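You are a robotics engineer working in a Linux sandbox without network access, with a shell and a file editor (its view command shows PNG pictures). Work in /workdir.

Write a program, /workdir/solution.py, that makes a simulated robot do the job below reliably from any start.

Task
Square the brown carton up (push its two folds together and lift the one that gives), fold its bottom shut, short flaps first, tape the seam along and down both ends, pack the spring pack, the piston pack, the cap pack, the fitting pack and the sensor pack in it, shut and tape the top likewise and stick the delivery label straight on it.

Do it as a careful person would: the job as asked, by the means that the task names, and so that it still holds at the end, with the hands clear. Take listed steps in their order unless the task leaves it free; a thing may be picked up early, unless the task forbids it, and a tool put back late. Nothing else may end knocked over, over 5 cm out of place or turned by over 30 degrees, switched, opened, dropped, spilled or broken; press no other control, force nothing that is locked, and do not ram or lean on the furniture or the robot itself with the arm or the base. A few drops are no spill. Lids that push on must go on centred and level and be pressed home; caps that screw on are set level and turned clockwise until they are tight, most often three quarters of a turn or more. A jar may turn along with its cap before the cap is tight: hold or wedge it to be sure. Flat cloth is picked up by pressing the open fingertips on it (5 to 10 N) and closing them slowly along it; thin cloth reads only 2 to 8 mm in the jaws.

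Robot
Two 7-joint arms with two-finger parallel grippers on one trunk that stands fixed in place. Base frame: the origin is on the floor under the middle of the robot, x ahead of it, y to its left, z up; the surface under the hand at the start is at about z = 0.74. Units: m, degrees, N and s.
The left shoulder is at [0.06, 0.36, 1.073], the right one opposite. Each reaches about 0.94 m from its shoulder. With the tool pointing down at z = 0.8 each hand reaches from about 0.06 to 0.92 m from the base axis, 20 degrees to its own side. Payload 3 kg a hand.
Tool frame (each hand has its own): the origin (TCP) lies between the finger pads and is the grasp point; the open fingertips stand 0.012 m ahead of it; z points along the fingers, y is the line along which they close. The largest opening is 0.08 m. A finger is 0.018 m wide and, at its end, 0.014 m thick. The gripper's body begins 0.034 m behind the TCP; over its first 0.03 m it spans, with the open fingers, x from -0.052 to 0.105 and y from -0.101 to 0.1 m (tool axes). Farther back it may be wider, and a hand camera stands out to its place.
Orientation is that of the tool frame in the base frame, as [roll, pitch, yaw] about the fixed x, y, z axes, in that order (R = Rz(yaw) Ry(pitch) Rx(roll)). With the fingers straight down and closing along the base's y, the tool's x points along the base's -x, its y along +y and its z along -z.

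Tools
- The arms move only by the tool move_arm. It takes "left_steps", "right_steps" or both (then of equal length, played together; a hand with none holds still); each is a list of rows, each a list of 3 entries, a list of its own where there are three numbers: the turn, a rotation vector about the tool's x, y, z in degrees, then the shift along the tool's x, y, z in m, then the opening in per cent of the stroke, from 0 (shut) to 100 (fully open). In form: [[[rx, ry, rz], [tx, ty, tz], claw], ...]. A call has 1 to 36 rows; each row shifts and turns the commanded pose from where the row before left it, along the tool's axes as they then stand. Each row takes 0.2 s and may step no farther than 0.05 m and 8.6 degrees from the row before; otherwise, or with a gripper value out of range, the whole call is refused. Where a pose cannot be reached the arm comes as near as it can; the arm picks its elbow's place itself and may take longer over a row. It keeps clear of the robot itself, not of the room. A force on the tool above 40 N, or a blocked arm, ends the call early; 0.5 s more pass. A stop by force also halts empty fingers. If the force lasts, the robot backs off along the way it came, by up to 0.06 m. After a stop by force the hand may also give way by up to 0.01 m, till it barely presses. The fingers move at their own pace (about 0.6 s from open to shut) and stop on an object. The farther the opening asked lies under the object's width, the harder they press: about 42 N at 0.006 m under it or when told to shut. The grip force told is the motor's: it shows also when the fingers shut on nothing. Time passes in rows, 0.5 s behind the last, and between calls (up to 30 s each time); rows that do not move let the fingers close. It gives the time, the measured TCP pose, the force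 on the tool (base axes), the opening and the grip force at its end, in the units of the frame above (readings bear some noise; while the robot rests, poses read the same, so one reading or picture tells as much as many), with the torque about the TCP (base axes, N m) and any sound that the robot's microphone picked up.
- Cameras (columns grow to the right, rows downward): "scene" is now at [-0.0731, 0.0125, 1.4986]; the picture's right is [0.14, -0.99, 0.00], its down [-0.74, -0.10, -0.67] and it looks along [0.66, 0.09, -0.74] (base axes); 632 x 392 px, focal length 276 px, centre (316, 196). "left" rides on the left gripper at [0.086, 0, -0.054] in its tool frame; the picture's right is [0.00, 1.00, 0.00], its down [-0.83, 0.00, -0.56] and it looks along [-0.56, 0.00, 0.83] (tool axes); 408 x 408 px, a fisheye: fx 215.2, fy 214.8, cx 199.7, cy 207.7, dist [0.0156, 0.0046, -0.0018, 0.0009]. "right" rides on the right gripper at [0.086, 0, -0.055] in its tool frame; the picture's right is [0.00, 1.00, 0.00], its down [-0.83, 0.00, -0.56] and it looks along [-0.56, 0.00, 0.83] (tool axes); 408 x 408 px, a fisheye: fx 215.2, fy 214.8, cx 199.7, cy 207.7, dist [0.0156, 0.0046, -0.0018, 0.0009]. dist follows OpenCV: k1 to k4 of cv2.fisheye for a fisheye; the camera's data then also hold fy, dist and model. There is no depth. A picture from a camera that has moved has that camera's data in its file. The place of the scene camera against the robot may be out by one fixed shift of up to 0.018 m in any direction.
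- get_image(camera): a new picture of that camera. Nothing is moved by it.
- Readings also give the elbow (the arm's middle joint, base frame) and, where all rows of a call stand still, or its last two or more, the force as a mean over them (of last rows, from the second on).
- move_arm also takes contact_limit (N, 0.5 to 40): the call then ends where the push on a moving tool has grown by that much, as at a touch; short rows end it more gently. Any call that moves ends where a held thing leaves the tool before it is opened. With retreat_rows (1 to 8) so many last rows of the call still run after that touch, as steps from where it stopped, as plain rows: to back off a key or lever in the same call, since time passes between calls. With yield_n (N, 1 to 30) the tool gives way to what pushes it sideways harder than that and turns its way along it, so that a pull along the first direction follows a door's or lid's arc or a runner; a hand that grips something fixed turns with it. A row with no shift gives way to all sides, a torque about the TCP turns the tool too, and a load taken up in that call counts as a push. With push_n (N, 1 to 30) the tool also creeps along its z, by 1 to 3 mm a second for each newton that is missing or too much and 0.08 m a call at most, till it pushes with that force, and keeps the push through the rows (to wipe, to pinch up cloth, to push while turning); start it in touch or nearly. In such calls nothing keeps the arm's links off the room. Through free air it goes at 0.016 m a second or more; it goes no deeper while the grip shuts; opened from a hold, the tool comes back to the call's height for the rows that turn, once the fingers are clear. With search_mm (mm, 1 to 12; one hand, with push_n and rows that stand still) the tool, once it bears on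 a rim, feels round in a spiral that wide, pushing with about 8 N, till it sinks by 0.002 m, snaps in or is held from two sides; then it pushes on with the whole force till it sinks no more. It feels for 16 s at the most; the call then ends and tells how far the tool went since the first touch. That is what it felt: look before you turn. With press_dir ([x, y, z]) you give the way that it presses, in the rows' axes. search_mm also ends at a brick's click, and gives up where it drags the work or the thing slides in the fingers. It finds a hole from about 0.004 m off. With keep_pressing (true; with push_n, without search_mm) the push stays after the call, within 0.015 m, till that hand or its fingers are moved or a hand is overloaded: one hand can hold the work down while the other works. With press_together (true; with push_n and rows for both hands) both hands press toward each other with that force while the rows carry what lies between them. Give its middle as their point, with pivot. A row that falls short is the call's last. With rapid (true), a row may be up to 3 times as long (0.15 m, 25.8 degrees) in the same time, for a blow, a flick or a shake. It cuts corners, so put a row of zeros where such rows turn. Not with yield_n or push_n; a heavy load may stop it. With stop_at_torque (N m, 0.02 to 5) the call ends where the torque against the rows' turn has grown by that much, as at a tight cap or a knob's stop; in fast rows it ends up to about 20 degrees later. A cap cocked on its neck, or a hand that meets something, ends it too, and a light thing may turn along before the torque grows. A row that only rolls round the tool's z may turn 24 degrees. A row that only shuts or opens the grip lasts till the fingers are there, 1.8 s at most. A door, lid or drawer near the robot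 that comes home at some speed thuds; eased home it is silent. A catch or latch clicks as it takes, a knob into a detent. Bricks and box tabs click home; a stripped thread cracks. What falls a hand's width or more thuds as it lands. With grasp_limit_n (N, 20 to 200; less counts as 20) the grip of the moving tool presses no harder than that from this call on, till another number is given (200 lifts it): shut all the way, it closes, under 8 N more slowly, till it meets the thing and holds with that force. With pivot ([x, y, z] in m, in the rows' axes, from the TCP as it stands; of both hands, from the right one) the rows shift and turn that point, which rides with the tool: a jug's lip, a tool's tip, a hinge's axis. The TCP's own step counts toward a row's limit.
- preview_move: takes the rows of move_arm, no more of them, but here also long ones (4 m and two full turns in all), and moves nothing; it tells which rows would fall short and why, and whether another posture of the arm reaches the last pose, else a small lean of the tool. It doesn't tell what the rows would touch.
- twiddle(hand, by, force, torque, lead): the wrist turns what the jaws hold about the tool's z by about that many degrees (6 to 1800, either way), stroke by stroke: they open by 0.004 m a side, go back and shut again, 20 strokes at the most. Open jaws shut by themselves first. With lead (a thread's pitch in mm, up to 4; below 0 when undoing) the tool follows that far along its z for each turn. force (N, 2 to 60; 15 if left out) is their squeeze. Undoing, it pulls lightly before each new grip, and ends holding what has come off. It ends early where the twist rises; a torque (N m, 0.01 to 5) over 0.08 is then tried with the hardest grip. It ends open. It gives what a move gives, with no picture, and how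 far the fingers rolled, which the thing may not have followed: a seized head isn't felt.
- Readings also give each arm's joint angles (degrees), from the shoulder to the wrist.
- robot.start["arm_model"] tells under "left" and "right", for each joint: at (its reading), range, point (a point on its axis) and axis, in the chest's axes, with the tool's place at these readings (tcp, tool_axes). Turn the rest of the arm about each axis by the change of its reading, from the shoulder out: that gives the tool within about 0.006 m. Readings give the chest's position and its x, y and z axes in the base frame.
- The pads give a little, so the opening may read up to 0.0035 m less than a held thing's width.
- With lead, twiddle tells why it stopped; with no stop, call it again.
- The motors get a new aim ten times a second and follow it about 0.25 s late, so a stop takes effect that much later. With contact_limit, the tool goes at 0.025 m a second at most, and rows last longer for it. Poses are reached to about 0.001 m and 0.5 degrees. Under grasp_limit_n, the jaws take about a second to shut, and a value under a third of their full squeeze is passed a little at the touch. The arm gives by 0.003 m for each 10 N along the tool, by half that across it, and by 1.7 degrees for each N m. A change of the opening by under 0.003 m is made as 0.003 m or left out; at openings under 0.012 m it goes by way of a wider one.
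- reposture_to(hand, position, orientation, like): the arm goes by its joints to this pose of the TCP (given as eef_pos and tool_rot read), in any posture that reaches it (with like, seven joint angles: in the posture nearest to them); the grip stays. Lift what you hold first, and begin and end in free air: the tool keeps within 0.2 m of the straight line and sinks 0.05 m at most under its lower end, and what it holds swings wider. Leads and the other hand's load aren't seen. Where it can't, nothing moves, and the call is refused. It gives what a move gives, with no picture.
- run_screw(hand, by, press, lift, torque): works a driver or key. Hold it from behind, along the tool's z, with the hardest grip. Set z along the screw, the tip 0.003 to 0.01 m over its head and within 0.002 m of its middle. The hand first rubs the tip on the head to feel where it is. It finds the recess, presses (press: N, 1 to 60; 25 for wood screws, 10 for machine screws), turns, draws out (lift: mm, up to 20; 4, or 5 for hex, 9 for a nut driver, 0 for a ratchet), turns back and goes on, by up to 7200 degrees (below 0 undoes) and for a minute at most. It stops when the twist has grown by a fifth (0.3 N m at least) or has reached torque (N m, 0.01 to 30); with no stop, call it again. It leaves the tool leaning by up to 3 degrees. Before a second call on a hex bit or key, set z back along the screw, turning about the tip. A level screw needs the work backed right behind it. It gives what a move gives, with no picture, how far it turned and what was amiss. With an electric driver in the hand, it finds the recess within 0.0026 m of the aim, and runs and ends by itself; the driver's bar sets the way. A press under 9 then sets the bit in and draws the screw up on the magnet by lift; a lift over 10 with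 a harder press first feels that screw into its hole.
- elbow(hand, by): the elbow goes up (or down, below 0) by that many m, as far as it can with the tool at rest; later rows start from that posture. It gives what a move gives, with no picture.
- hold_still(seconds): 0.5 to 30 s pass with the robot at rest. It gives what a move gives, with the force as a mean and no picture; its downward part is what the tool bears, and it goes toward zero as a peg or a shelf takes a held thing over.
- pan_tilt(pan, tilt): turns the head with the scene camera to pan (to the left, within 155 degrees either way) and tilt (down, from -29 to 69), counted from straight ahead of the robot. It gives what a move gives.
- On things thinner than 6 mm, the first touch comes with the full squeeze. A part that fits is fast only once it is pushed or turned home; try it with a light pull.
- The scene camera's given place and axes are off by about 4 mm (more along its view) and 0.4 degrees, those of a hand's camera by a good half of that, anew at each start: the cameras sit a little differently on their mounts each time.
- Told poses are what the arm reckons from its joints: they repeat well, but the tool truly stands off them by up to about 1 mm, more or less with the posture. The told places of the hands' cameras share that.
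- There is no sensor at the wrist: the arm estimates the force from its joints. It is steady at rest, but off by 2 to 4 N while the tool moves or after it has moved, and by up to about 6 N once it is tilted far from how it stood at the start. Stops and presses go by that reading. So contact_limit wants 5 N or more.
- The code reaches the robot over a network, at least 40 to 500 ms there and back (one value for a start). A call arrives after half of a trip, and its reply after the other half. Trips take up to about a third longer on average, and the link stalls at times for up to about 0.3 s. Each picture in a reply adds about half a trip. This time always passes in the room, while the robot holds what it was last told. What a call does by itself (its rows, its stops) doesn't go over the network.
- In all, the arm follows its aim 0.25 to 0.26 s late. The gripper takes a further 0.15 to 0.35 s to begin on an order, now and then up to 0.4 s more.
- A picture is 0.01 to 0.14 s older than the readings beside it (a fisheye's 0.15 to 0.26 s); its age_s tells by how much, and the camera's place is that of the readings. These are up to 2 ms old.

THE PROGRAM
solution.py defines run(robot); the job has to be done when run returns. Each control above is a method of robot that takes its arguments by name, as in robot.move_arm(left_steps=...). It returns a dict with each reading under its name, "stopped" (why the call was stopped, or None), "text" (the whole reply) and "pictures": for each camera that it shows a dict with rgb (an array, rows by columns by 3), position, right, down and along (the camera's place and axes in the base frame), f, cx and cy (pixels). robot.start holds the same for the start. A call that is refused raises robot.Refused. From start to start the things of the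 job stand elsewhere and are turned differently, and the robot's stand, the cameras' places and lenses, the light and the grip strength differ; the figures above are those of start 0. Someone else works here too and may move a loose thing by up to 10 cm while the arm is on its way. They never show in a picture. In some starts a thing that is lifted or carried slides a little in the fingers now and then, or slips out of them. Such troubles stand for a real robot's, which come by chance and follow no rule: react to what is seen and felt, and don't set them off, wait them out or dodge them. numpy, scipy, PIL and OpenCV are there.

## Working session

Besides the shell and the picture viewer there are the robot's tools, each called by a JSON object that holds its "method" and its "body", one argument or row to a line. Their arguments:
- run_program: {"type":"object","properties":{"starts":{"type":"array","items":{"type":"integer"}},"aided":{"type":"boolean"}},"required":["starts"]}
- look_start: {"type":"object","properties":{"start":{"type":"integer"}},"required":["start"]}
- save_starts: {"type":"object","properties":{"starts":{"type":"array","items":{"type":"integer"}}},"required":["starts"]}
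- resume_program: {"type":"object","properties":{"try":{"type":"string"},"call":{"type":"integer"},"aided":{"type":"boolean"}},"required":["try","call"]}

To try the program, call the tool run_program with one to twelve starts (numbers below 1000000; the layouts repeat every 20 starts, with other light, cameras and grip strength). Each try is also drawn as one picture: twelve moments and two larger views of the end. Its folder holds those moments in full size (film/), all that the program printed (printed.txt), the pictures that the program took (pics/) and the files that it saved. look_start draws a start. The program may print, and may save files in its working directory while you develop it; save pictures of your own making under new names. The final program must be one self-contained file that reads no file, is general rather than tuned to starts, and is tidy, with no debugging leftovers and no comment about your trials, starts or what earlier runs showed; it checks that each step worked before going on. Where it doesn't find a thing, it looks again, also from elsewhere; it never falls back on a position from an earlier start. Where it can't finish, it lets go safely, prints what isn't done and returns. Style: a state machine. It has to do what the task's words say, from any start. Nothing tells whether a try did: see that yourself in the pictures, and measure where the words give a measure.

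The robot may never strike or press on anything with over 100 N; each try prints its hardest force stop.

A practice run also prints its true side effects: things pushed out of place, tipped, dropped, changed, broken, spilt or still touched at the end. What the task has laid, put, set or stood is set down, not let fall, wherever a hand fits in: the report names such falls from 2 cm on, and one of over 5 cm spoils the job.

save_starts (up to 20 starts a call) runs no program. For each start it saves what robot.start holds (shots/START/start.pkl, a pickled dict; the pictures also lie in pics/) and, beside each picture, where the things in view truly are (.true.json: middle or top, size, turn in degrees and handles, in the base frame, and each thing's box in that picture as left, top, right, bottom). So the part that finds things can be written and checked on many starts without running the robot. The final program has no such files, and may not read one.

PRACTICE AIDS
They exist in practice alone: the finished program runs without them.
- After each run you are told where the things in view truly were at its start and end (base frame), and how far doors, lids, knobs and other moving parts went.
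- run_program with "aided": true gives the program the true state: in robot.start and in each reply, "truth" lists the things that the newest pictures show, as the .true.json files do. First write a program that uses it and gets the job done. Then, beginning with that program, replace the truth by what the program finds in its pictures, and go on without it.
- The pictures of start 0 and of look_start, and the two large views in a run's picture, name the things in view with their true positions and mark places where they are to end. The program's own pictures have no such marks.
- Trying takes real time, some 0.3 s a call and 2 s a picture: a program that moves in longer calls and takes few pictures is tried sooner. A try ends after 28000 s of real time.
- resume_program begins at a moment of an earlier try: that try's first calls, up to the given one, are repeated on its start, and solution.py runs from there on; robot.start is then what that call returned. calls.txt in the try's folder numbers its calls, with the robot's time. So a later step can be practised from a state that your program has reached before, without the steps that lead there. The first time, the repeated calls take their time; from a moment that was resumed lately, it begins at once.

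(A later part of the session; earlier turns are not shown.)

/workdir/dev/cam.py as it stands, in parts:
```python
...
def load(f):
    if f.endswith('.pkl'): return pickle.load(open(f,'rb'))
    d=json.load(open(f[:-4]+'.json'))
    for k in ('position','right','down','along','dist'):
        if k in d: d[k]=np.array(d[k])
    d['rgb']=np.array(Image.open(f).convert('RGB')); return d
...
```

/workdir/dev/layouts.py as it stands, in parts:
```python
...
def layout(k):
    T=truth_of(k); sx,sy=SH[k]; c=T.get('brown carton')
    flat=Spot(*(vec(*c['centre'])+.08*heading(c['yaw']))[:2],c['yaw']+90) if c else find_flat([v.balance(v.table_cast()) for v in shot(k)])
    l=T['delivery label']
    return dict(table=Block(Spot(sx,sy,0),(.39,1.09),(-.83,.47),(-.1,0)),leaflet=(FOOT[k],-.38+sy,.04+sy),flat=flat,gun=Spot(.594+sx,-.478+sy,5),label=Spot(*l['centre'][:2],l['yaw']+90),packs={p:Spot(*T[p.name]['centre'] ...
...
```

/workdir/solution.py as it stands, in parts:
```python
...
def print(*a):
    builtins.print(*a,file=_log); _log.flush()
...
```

View /workdir/v/a.png

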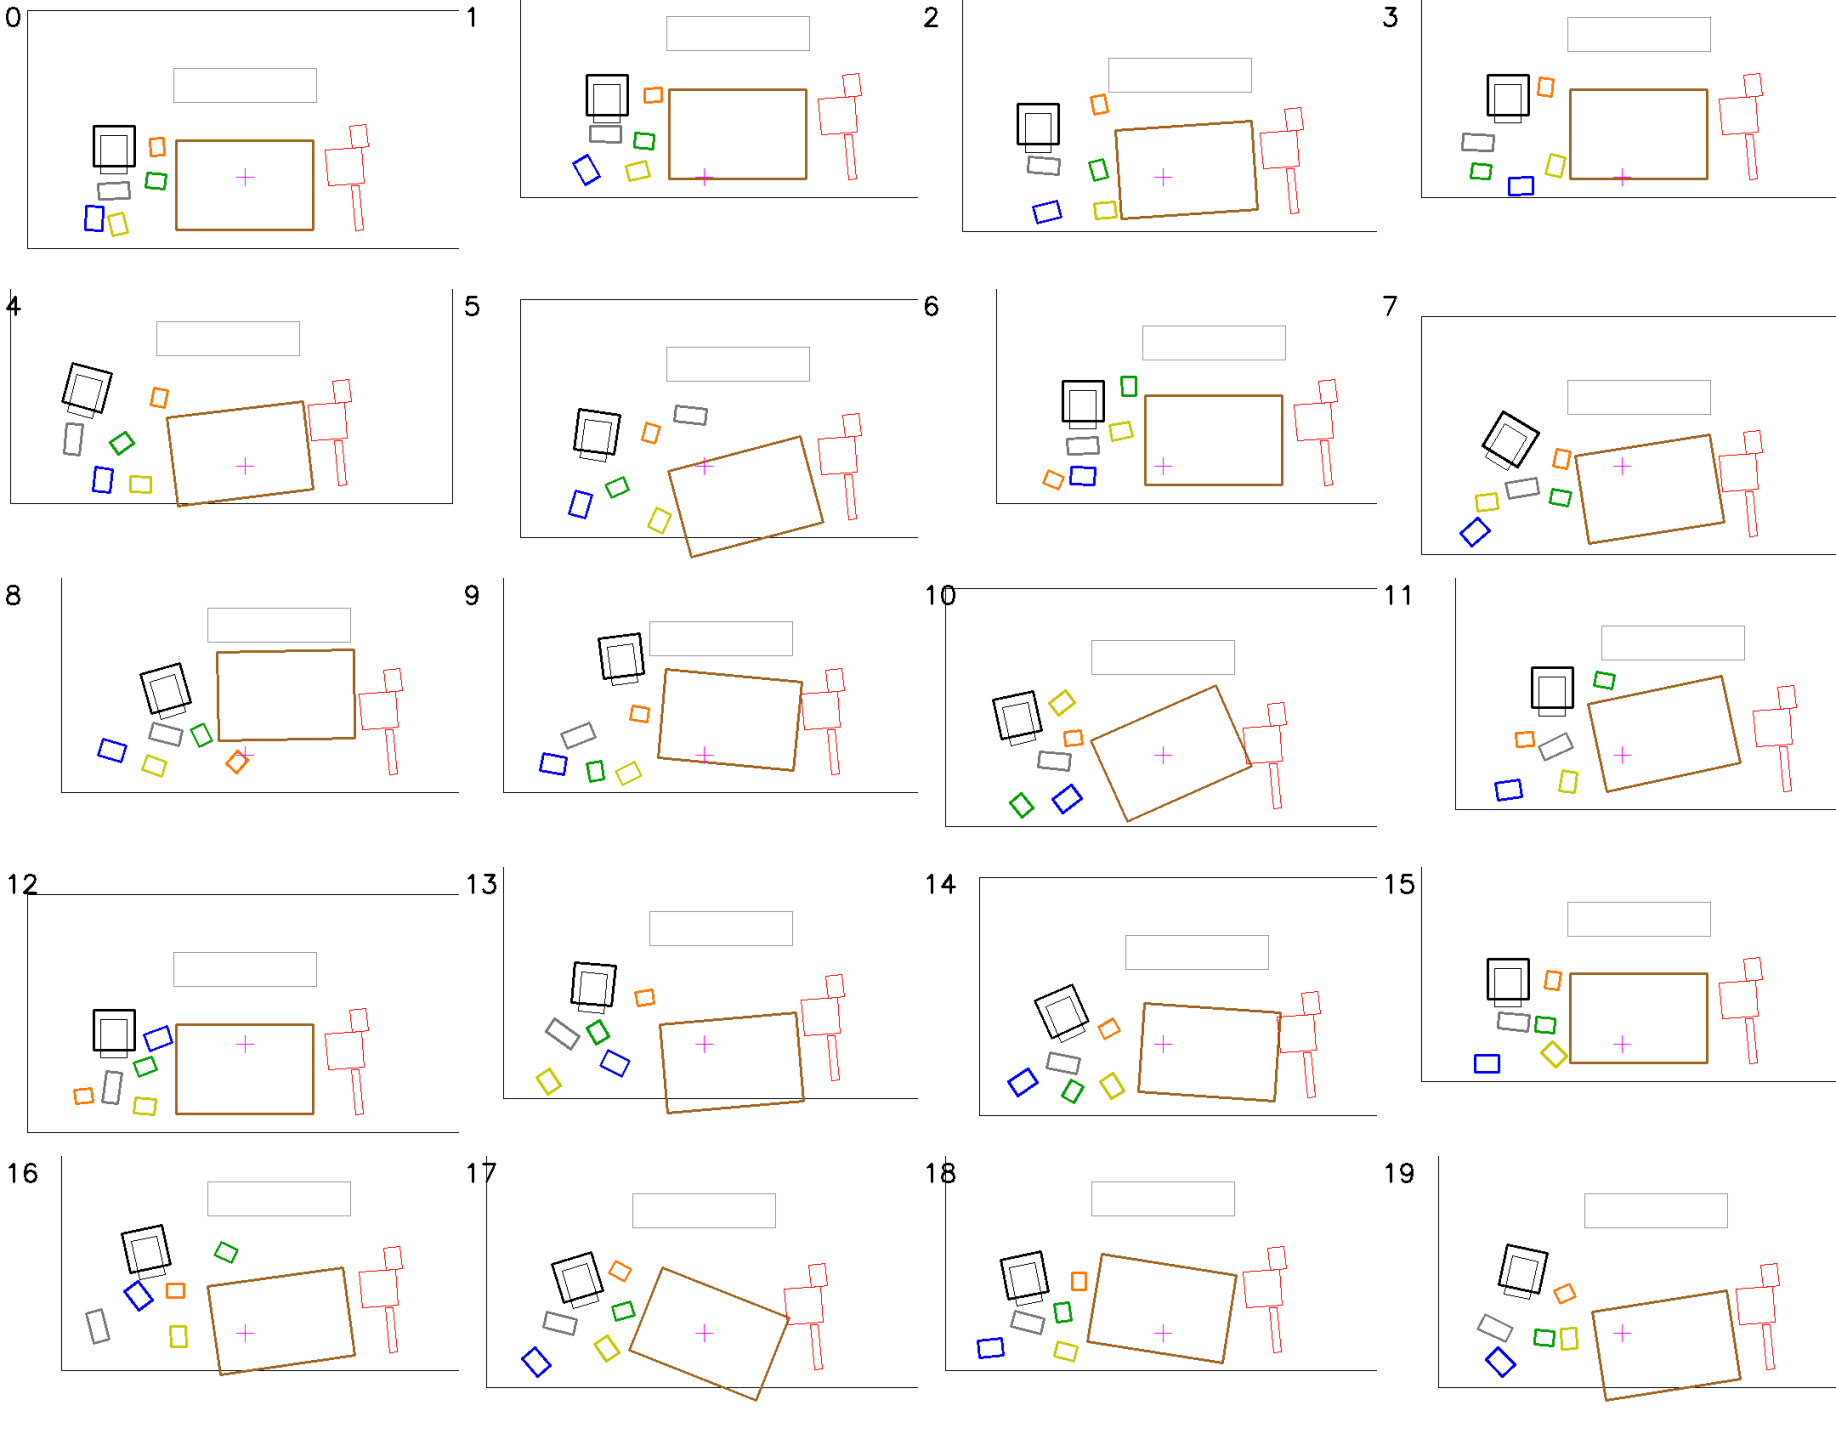

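```bash
cd /workdir
for r in 019 021 024 027; do echo "== $r"; cut -c1-210 runs/${r}*/log.txt | grep -v '^   ' | head -40; done
```

```text
== 019
start t=68.8 FL [1.6, -0.3, -0.4] FR [1.0, -0.6, 1.1] C=[0.568, -0.181, 0.742] yaw -84 tilt 0 right_wall=135
up 2 t=70.4 FL [1.8, -0.1, 0.8] FR [1.3, -1.9, -0.4] C=[0.567, -0.172, 0.742] yaw -84 tilt 0 right_wall=124.8
up 16 t=71.8 FL [0.9, 0.3, -0.7] FR [0.7, -0.1, -2.2] C=[0.566, -0.161, 0.742] yaw -84 tilt 0 left_wall=75.6 right_wall=75.6
wait t=75.4 FL [1.7, 0.9, -0.8] FR [0.3, -0.4, -0.8] C=[0.566, -0.161, 0.742] yaw -84 tilt 0 left_wall=74.2 right_wall=74.2
wait t=79.2 FL [1.8, 0.8, -0.7] FR [0.2, -0.4, -0.7] C=[0.566, -0.161, 0.742] yaw -84 tilt 0 left_wall=74.2 right_wall=74.2
wait t=83.0 FL [1.8, 0.9, -0.7] FR [0.4, -0.3, -0.6] C=[0.566, -0.161, 0.742] yaw -84 tilt 0 left_wall=74.2 right_wall=74.2
wait t=86.8 FL [1.8, 0.9, -0.7] FR [0.4, -0.3, -0.8] C=[0.566, -0.161, 0.742] yaw -84 tilt 0 left_wall=74.2 right_wall=74.2
real 28.278472423553467
== 021
before t=82.7 stop= None
in t=84.9 FL [0.7, 1.2, 1.4] FR [0.7, -0.8, -1.0] C=[0.566, -0.161, 0.742] yaw -84 tilt 0 left_wall=74.2
grip left 0 0.0032 22.5
grip t=86.7 FL [0.4, 1.2, 1.3] FR [0.7, -0.8, -0.9] C=[0.566, -0.161, 0.742] yaw -84 tilt 0 left_wall=74.2
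lifted t=88.9 FL [0.8, 2.0, -1.0] FR [0.3, -0.6, -0.2] C=[0.543, -0.155, 0.815] yaw -84 tilt 17 back_B=1.4 left_wall=74.8
hanging t=92.8 FL [1.7, 0.2, -0.9] FR [0.7, 0.5, -1.2] C=[0.459, -0.106, 0.902] yaw -84 tilt 87 back_B=-2.3 left_wall=75.6
hang t=94.5 stop= None
yawed t=97.6 FL [1.0, -0.5, -0.5] FR [0.5, 0.0, -0.1] C=[0.594, -0.206, 0.892] yaw -1 tilt 87 back_B=-2.3 left_wall=74.3
down t=99.4 FL [1.4, 2.6, 3.5] FR [0.7, -0.1, -0.1] C=[0.596, -0.21, 0.871] yaw 0 tilt 90 left_wall=74.1
 t=99.4 stop= None
grip left 0 0.0403 0.1
free t=104.4 FL [1.0, 0.3, -0.1] FR [0.4, 0.2, -0.7] C=[0.596, -0.21, 0.871] yaw 0 tilt 90 left_wall=74.1 right_wall=74.1
real 50.58987736701965
== 024
 t=102.4 stop= None
in t=103.8 FL [2.0, 1.6, 3.7] FR [0.9, -1.5, -1.3] C=[0.596, -0.21, 0.871] yaw 0 tilt 90 left_wall=74 right_wall=74
grip right 0 0.0032 21.9
square t=106.7 FL [3.7, 1.7, 4.2] FR [-0.1, 0.4, 0.9] C=[0.619, -0.213, 0.872] yaw 0 tilt 90 left_wall=89.9 right_wall=89.9
splay -10 t=108.1 FL [2.7, -2.7, 4.4] FR [1.1, 2.2, 0.7] C=[0.619, -0.213, 0.872] yaw 0 tilt 90 back_B=-9.4 front_B=-9.2 left_wall=90 right_wall=90
splay -20 t=109.5 FL [2.7, -1.1, 7.6] FR [0.5, 2.5, 0.0] C=[0.619, -0.214, 0.871] yaw 0 tilt 90 back_B=-19.5 front_B=-18.5 left_wall=89.9 right_wall=89.9
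splay -40 t=110.9 FL [0.9, 1.2, 10.4] FR [1.0, 1.6, 3.2] C=[0.619, -0.214, 0.871] yaw 0 tilt 90 back_B=-39.8 front_B=-38.4 left_wall=89.9 right_wall=89.9
splay -60 t=112.4 FL [3.5, 3.6, 11.1] FR [-1.2, -0.6, 5.1] C=[0.619, -0.214, 0.871] yaw 0 tilt 90 back_B=-60.8 front_B=-59.3 front_T=0.8 left_wall=89.9
splay -80 t=113.8 FL [3.5, 3.1, 11.0] FR [2.2, -1.6, 5.9] C=[0.619, -0.214, 0.871] yaw 0 tilt 90 back_B=-80.9 front_B=-79.8 front_T=0.8 left_wall=90
splay -90 t=115.2 FL [3.1, 7.6, 9.6] FR [0.1, -4.3, 5.8] C=[0.619, -0.214, 0.871] yaw 0 tilt 90 back_B=-91.1 front_B=-90.2 front_T=0.6 left_wall=90
 t=115.2 stop= None
splay -75 t=116.8 FL [1.3, 5.1, 9.4] FR [1.2, -2.0, 2.5] C=[0.619, -0.214, 0.871] yaw 0 tilt 90 back_B=-76.5 front_B=-74.8 front_T=0.7 left_wall=90.1
splay -60 t=118.2 FL [0.8, 5.0, 9.9] FR [0.7, -3.6, 3.2] C=[0.619, -0.214, 0.871] yaw 0 tilt 90 back_B=-61.8 front_B=-60.1 front_T=0.6 left_wall=90.2
splay -45 t=119.6 FL [-1.3, 2.1, 10.3] FR [1.4, -2.6, 2.1] C=[0.618, -0.214, 0.871] yaw 0 tilt 90 back_B=-46.7 front_B=-45.3 left_wall=90 right_wall=90
open t=122.1 FL [1.8, 0.8, 2.1] FR [0.0, -0.7, -1.1] C=[0.616, -0.213, 0.871] yaw 0 tilt 90 back_B=-46 front_B=-45.2 left_wall=89.2 right_wall=89.2
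free t=123.4 FL [2.2, 2.6, 2.1] FR [1.3, 0.3, -1.1] C=[0.616, -0.213, 0.871] yaw 0 tilt 90 back_B=-46 front_B=-45.2 left_wall=89.2 right_wall=89.2
real 65.11804413795471
== 027
above t=188.7 FL [1.6, 0.9, 0.4] FR [1.7, -1.4, 0.7] C=[0.613, -0.215, 0.871] yaw 4 tilt 90 back_B=-45.7 front_B=-45.4 left_B=51.8 left_wall=86.5 right_B=45.3 right_wall=86.5
H 0.05 t=190.2 FL [1.6, 1.3, 0.6] FR [1.2, -0.2, -0.2] C=[0.614, -0.216, 0.871] yaw 4 tilt 90 back_B=-45.7 front_B=-45.4 left_B=51.8 left_wall=86.1 right_B=45.9 right_wall=86.1
H 0.04 t=191.3 FL [1.6, 1.0, 0.7] FR [0.3, 0.9, 4.2] C=[0.619, -0.22, 0.871] yaw 6 tilt 90 back_B=-45.7 front_B=-45.3 left_B=55 left_wall=84.6 right_B=54.9 right_wall=84.6
H 0.03 t=192.3 FL [1.6, 1.0, 0.8] FR [1.5, -1.3, 4.0] C=[0.619, -0.22, 0.871] yaw 6 tilt 90 back_B=-45.7 front_B=-45.3 left_B=62.9 left_wall=84.5 right_B=62.8 right_wall=84.5
H 0.02 t=193.3 FL [1.5, 1.0, 0.7] FR [1.3, -1.3, 3.0] C=[0.619, -0.22, 0.871] yaw 6 tilt 90 back_B=-45.7 front_B=-45.3 left_B=70.3 left_wall=84.5 right_B=70.3 right_wall=84.5
H 0.01 t=194.3 FL [1.5, 1.0, 0.7] FR [0.1, -0.1, 4.3] C=[0.619, -0.219, 0.871] yaw 6 tilt 90 back_B=-45.7 front_B=-45.3 left_B=77.8 left_wall=84.5 right_B=77.7 right_wall=84.5
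H 0.004 t=195.3 FL [1.6, 1.1, 0.8] FR [0.9, 0.1, 5.0] C=[0.619, -0.219, 0.871] yaw 6 tilt 90 back_B=-45.7 front_B=-45.3 left_B=81.5 left_wall=84.5 right_B=81.5 right_wall=84.5
H 0 t=196.2 FL [1.6, 1.0, 0.8] FR [1.6, 1.1, 11.1] C=[0.619, -0.22, 0.871] yaw 6 tilt 90 back_B=-45.7 front_B=-45.3 left_B=81.8 left_wall=84.6 right_B=81.6 right_wall=84.6
 t=196.2 stop= None
F -10 t=198.2 FL [1.2, 4.9, 0.1] FR [0.2, -2.1, 7.6] C=[0.621, -0.219, 0.871] yaw 6 tilt 90 back_B=-16.3 front_B=-45.3 left_B=83.6 left_wall=86.7 right_B=83 right_wall=86.7
F 10 t=199.6 FL [0.2, 4.9, 1.5] FR [0.2, -2.0, 5.8] C=[0.621, -0.22, 0.871] yaw 6 tilt 90 back_B=3.9 front_B=-45.3 left_B=84 left_wall=87.9 right_B=83.7 right_wall=87.9
F 25 t=201.0 FL [0.4, 4.7, 2.6] FR [0.4, -1.1, 3.9] C=[0.622, -0.221, 0.871] yaw 6 tilt 90 back_B=17.5 front_B=-45.3 left_B=84.6 left_wall=88.9 right_B=84.6 right_wall=88.9
F 40 t=202.4 FL [-0.5, 4.2, 4.3] FR [1.3, -0.4, 2.5] C=[0.622, -0.223, 0.871] yaw 5 tilt 90 back_B=30.7 front_B=-45.3 left_B=85.1 left_wall=89.8 right_B=85.2 right_wall=89.8
F 55 t=203.9 FL [1.4, 3.6, 9.2] FR [0.7, 0.2, 0.4] C=[0.622, -0.225, 0.871] yaw 5 tilt 90 back_B=39.2 back_T=-0.9 front_B=-45.3 left_B=86 left_wall=89.9 right_B=86.1 right_wall=89.9
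H out t=205.7 FL [1.7, 3.6, 8.5] FR [1.6, -1.0, -0.9] C=[0.622, -0.225, 0.871] yaw 5 tilt 90 back_B=39.6 back_T=-0.9 front_B=-45.3 left_B=86.1 left_wall=89.9 right_B=86.2 right_wall=89.9
F 70 t=206.7 FL [0.9, 3.2, 10.0] FR [1.4, -1.2, -1.2] C=[0.623, -0.226, 0.871] yaw 5 tilt 90 back_B=51.7 back_T=-2 front_B=-45.3 left_B=87.2 left_wall=89.9 right_B=87.3 right_wall=89.9
F 85 t=207.7 FL [2.8, 1.6, 10.5] FR [0.9, -1.2, -1.6] C=[0.622, -0.224, 0.871] yaw 5 tilt 90 back_B=73.3 back_T=-0.6 front_B=-45.3 left_B=88.7 left_wall=89.9 right_B=88.7 right_wall=89.9
F 90 t=208.7 FL [3.9, 1.2, 9.4] FR [0.9, -1.2, -1.6] C=[0.622, -0.224, 0.871] yaw 5 tilt 90 back_B=79.4 back_T=-0.6 front_B=-45.3 left_B=89.1 left_wall=89.9 right_B=89.1 right_wall=89.9
G beside t=211.1 FL [3.6, 1.1, 7.9] FR [0.5, -1.5, -0.5] C=[0.622, -0.224, 0.871] yaw 5 tilt 90 back_B=80.5 front_B=-45.4 left_B=89.1 left_wall=89.9 right_B=89.1 right_wall=89.9
G -10 t=213.1 FL [2.7, 3.4, 7.8] FR [0.5, -2.9, -1.5] C=[0.622, -0.224, 0.871] yaw 5 tilt 90 back_B=80.9 left_B=89.2 left_wall=89.9 right_B=89.2 right_wall=89.9
G 25 t=214.5 FL [2.4, 4.1, 7.8] FR [1.4, -5.4, -2.0] C=[0.622, -0.223, 0.871] yaw 5 tilt 90 back_B=81.2 front_B=31.3 left_B=89.2 left_wall=89.9 right_B=89.2 right_wall=89.9
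G 55 t=215.9 FL [1.4, 6.3, 6.8] FR [2.2, -6.2, 1.6] C=[0.622, -0.221, 0.871] yaw 5 tilt 90 back_B=82 back_T=1.4 front_B=54.5 left_B=89.2 left_wall=90 right_B=89.2 right_wall=90
G 75 t=217.4 FL [1.5, 5.7, 7.1] FR [0.5, -4.5, 3.0] C=[0.622, -0.221, 0.871] yaw 5 tilt 90 back_B=82.3 back_T=1.8 front_B=71.2 left_B=89.3 left_wall=90 right_B=89.2 right_wall=90.1
G 90 t=218.8 FL [2.4, 5.1, 6.3] FR [-0.7, -3.4, 6.0] C=[0.622, -0.221, 0.871] yaw 5 tilt 90 back_B=82.3 back_T=1.8 front_B=83.7 left_B=89.3 left_wall=90 right_B=89.3 right_wall=90.1
 t=218.8 stop= None
free t=222.2 FL [2.5, 0.4, 0.0] FR [1.6, 0.5, -1.2] C=[0.622, -0.222, 0.871] yaw 6 tilt 90 back_B=40.1 front_B=38.5 front_T=0.7 left_B=86.1 left_wall=89.9 right_B=86.2 right_wall=89.9
real 87.38538908958435
```

```bash
cd /workdir; for r in 039 049; do echo "== $r"; cut -c1-230 runs/${r}*/log.txt | head -40; done; python3 -c "
import pickle
s=pickle.load(open('shots/0/start.pkl','rb')); print(s.keys()); print(s['arm_model']['left']['range']); print(s['pictures']['left'].keys())
for k in range(0,20,3):
    s=pickle.load(open(f'shots/{k}/start.pkl','rb')); print(s['left_eef_pos'],s['left_joint angles'],s['right_eef_pos'],s['right_joint angles'])
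"; tail -5 runs/052_start25/calls.txt; grep -l preview runs/*/solution.py
```

```text
== 039
dragged t=295.4 FL [0.0, 0.4, 15.7] FR [0.3, 0.1, 3.0] back_B=90.3 back_T=0.6 front_B=90.3 left_B=90 left_wall=89.9
{'name': 'brown carton left wall', 'centre': [0.553, -0.146, 0.871], 'moves': 'turns', 'axis': [0.0, 0.0, 1.0], 'pivot': [0.548, -0.067, 0.871], 'now': 89.9, 'shut_open': [90.0, 0.0]} [ 0.55299495 -0.14653062  0.9255    ]
go -0.123 0.007 t=297.2  r p [0.5215, -0.1481, 1.1124] F [0.3, 0.3, -1.9] T [-0.63, 0.29, 0.5] o 0.0221 
go -0.144 0.008 t=300.0  r p [0.4408, -0.1558, 1.0928] F [2.2, 0.3, -4.8] T [-0.42, 0.22, 0.59] o 0.0221 
go -0.144 -0.012 t=304.4  r p [0.3579, -0.1633, 0.9723] F [1.9, -0.8, -2.6] T [-0.51, 0.19, 0.77] o 0.0221 
down -0.012 t=305.9  r p [0.3678, -0.1622, 0.9713] F [-4.3, -1.7, -4.1] T [-0.48, 0.49, 0.58] o 0.0221 
down -0.03 t=307.5  r p [0.3679, -0.1625, 0.9535] F [-3.7, 0.1, -2.6] T [-0.51, 0.53, 0.65] o 0.0221 
down -0.05 t=309.3  r p [0.3681, -0.1622, 0.9331] F [-6.1, 0.7, -2.4] T [-0.53, 0.35, 0.45] o 0.0221 
down t=309.3 FL [1.6, 0.9, 14.7] FR [-6.1, 0.7, -2.4] back_B=90.2 back_T=1.1 front_B=90.2 left_B=89.9 left_wall=89.9
{'name': 'red tape gun', 'centre': [0.408, -0.159, 0.945], 'size': [0.307, 0.125, 0.058], 'yaw': 5.0, 'tilt': 90, 'foot_top_z': [0.86, 1.029], 'handles': [[0.313, -0.168, 0.942]]}
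side t=311.8  r p [0.3615, -0.2184, 0.9339] F [1.4, 0.5, -5.1] T [-0.35, 0.09, 0.73] o 0.0221 
tilt t=317.1  r p [0.4708, -0.1529, 1.0428] F [1.3, 0.4, -3.1] T [-0.46, 0.27, 0.58] o 0.0221 
blade t=318.3  r p [0.4759, -0.152, 1.0435] F [-5.9, -1.3, 1.9] T [-0.65, 0.53, 0.38] o 0.0221 
side t=320.5  r p [0.4687, -0.2076, 1.0429] F [0.1, 1.9, -5.0] T [-0.29, 0.17, 0.32] o 0.0221 
side t=324.1  r p [0.6012, -0.3907, 1.0525] F [0.7, -1.0, -6.3] T [-0.09, 0.12, 0.46] o 0.0221 
side t=324.1 FL [1.3, 1.3, 16.9] FR [0.7, -1.0, -6.3] back_B=90.2 back_T=0.9 front_B=90.2 left_B=89.9 left_wall=89.9
real 93.77747988700867
== 049
spring pack [0.488, 0.286, 0.756] 34.0 0
grip left 0 0.0442 21.6
spring pack down t=408.9  l p [0.577, -0.1711, 0.7885] F [0.9, 2.0, 0.1] T [-0.23, 0.29, -0.13] o 0.0442 
     [56.2, 64.6, -28.8, 66.8, 66.1, 72.8, 109.3]
grip left 0 0.055 0.1
piston pack [0.58, 0.36, 0.755] 0.0 0
grip left 0 0.0496 22.8
piston pack down t=431.6  l p [0.5908, -0.1703, 0.7867] F [0.9, 1.5, 0.7] T [-0.04, 0.31, 0.07] o 0.0496 
     [68.8, 69.4, -46.9, 71.0, 80.7, 71.4, 103.1]
grip left 0 0.0598 0.0
cap pack [0.629, 0.245, 0.761] 54.0 0
grip left 0 0.0448 21.7
cap pack down t=452.7  l p [0.6349, -0.1651, 0.809] F [0.6, 1.2, 1.1] T [0.03, 0.21, -0.35] o 0.0448 
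     [73.0, 68.6, -49.8, 74.4, 79.5, 55.6, 98.0]
grip left 0 0.0557 0.0
fitting pack [0.634, 0.141, 0.755] 30.0 0
OFF left 0.0175 4.4 time_s: 464.9 | left_eef_pos: [0.6378, 0.1397, 0.784] | left_tool_rot: [-178.4, -17.9, -150.4] | left_ft_force: [-11.3, 1.3, 33.7] | left_torque: [0.66, -2.14, 0.2] | left_opening: 0.0797 | left_gripper_force: 
grip left 0 0.0 17.0
OFF left 0.0121 4.3 time_s: 473.8 | left_eef_pos: [0.6372, -0.1661, 0.8289] | left_tool_rot: [-175.4, -21.4, -86.1] | left_ft_force: [0.7, 0.7, 0.1] | left_torque: [0.1, 0.22, -0.2] | left_opening: 0.0 | left_gripper_force: 17.1 |
fitting pack down t=473.8  l p [0.6372, -0.1661, 0.8289] F [0.7, 0.7, 0.1] T [0.1, 0.22, -0.2] o 0.0 
     [75.3, 66.6, -50.7, 76.9, 77.5, 51.8, 97.9]
grip left 0 0.0515 0.1
OFF left 0.018 4.2 time_s: 478.1 | left_eef_pos: [0.6065, -0.1704, 1.0304] | left_tool_rot: [-175.5, -21.4, -86.0] | left_ft_force: [1.3, 1.1, -1.0] | left_torque: [-0.09, 0.19, -0.4] | left_opening: 0.0515 | left_gripper_force: 0
OFF left 0.0187 4.6 time_s: 481.5 | left_eef_pos: [0.5353, 0.1545, 1.0302] | left_tool_rot: [179.1, 4.5, 179.9] | left_ft_force: [0.9, 1.3, -1.0] | left_torque: [-0.1, 0.16, -0.32] | left_opening: 0.0797 | left_gripper_force: 0.0 
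sensor pack [0.735, 0.003, 0.758] -82.0 0
OFF left 0.0268 4.2 time_s: 486.3 | left_eef_pos: [0.7367, 0.0006, 0.8396] | left_tool_rot: [-175.9, -8.8, -82.2] | left_ft_force: [1.2, 0.8, 6.6] | left_torque: [-0.45, 0.35, -0.14] | left_opening: 0.0794 | left_gripper_force: 0.
OFF left 0.0244 4.1 time_s: 487.6 | left_eef_pos: [0.7385, 0.0013, 0.7971] | left_tool_rot: [-175.9, -7.9, -82.4] | left_ft_force: [-1.0, 0.4, 2.7] | left_torque: [-0.08, 0.29, -0.08] | left_opening: 0.0797 | left_gripper_force: 0
grip left 0 0.0 15.7
sensor pack down t=495.5  l p [0.594, -0.1713, 0.8344] F [-0.8, 0.7, 1.1] T [0.02, 0.11, -0.17] o 0.0 
     [72.8, 62.2, -47.2, 77.7, 74.9, 64.2, 102.8]
grip left 0 0.0502 0.0
OFF left 0.0184 4.4 time_s: 499.8 | left_eef_pos: [0.5889, -0.173, 1.0297] | left_tool_rot: [168.6, -21.2, -80.1] | left_ft_force: [1.1, 0.9, 1.0] | left_torque: [-0.05, 0.34, -0.17] | left_opening: 0.0502 | left_gripper_force: 0.
OFF left 0.0627 54.4 time_s: 502.5 | left_eef_pos: [0.6152, -0.1599, 1.0017] | left_tool_rot: [173.1, -28.3, -134.4] | left_ft_force: [0.3, 0.8, 0.8] | left_torque: [-0.01, 0.23, -0.11] | left_opening: 0.0502 | left_gripper_force:
spring pack -0.1 -0.027 0.763 87.0 0 [0.747, 0.779]
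piston pack -0.05 -0.035 0.761 87.0 7 [0.743, 0.779]
cap pack -0.002 -0.059 0.765 88.0 0 [0.743, 0.786]
fitting pack 0.053 0.267 0.755 26.0 0 [0.74, 0.77]
sensor pack 0.13 0.142 0.758 -82.0 0 [0.74, 0.776]
{'name': 'brown carton inside', 'top': [0.609, -0.178, 0.748], 'size': [0.228, 0.148], 'yaw': 177.0}
OFF left 0.3296 54.3 time_s: 506.4 | left_eef_pos: [0.3844, 0.0425, 1.0065] | left_tool_rot: [170.2, 26.6, -130.6] | left_ft_force: [0.1, -0.4, -0.7] | left_torque: [-0.04, 0.04, -0.14] | left_opening: 0.08 | left_gripper_force: 0
dict_keys(['stopped', 'text', 'time_s', 'left_eef_pos', 'left_tool_rot', 'left_ft_force', 'left_torque', 'left_opening', 'left_gripper_force', 'left_joint angles', 'left_elbow', 'right_eef_pos', 'right_tool_rot', 'right_ft_force', 'right_torque', 'right_opening', 'right_gripper_force', 'right_joint angles', 'right_elbow', 'chest position', 'chest axes', 'head pan, tilt', 'pictures', 'arm_model'])
[[-164.0, 164.0], [-99.0, 99.0], [-164.0, 164.0], [6.0, 174.0], [-164.0, 164.0], [-33.0, 179.0], [-209.0, 119.0]]
dict_keys(['position', 'right', 'down', 'along', 'f', 'cx', 'cy', 'fy', 'dist', 'model', 'age_s', 'rgb'])
[0.5232, 0.2654, 1.0587] [5.5, -12.0, 5.8, 133.9, 1.4, 58.0, 10.4] [0.5299, -0.1883, 1.0535] [14.5, -6.9, 5.5, 129.3, 0.8, 57.6, 19.5]
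[0.5569, 0.3025, 1.0631] [3.1, -7.5, 3.4, 128.5, 0.6, 59.0, 6.2] [0.6333, -0.2854, 1.0417] [5.4, 6.7, 2.1, 114.5, -0.3, 58.8, 7.6]
[0.633, 0.2109, 1.0762] [10.4, 7.4, 4.3, 108.3, -0.5, 64.3, 15.0] [0.4486, -0.3352, 1.0728] [1.1, -27.9, 2.4, 146.5, 1.3, 61.5, 2.6]
[0.4893, 0.1718, 0.9968] [17.8, -7.8, 5.8, 139.4, 1.0, 48.3, 22.6] [0.4717, -0.2737, 1.0035] [7.0, -16.7, 4.9, 147.5, 1.9, 49.3, 10.4]
[0.4992, 0.2879, 0.9834] [5.0, -10.4, 4.2, 144.5, 1.2, 45.9, 8.5] [0.6274, -0.2365, 1.0744] [7.7, 5.5, 4.8, 111.1, -0.5, 63.4, 12.7]
[0.6212, 0.2217, 1.001] [9.2, 9.4, 4.8, 117.3, -1.0, 53.3, 14.5] [0.5616, -0.2001, 1.0518] [12.2, -2.4, 5.4, 124.4, 0.3, 58.1, 17.4]
[0.4661, 0.2732, 1.0106] [5.6, -18.5, 6.4, 147.9, 2.6, 50.5, 9.9] [0.6324, -0.1948, 0.9979] [11.7, 12.5, 4.6, 113.6, -1.2, 54.0, 17.0]
7 6.0 s get_image
8 9.9 s move_arm
9 11.0 s hold_still
10 11.2 s get_image
11 11.4 s get_image
```

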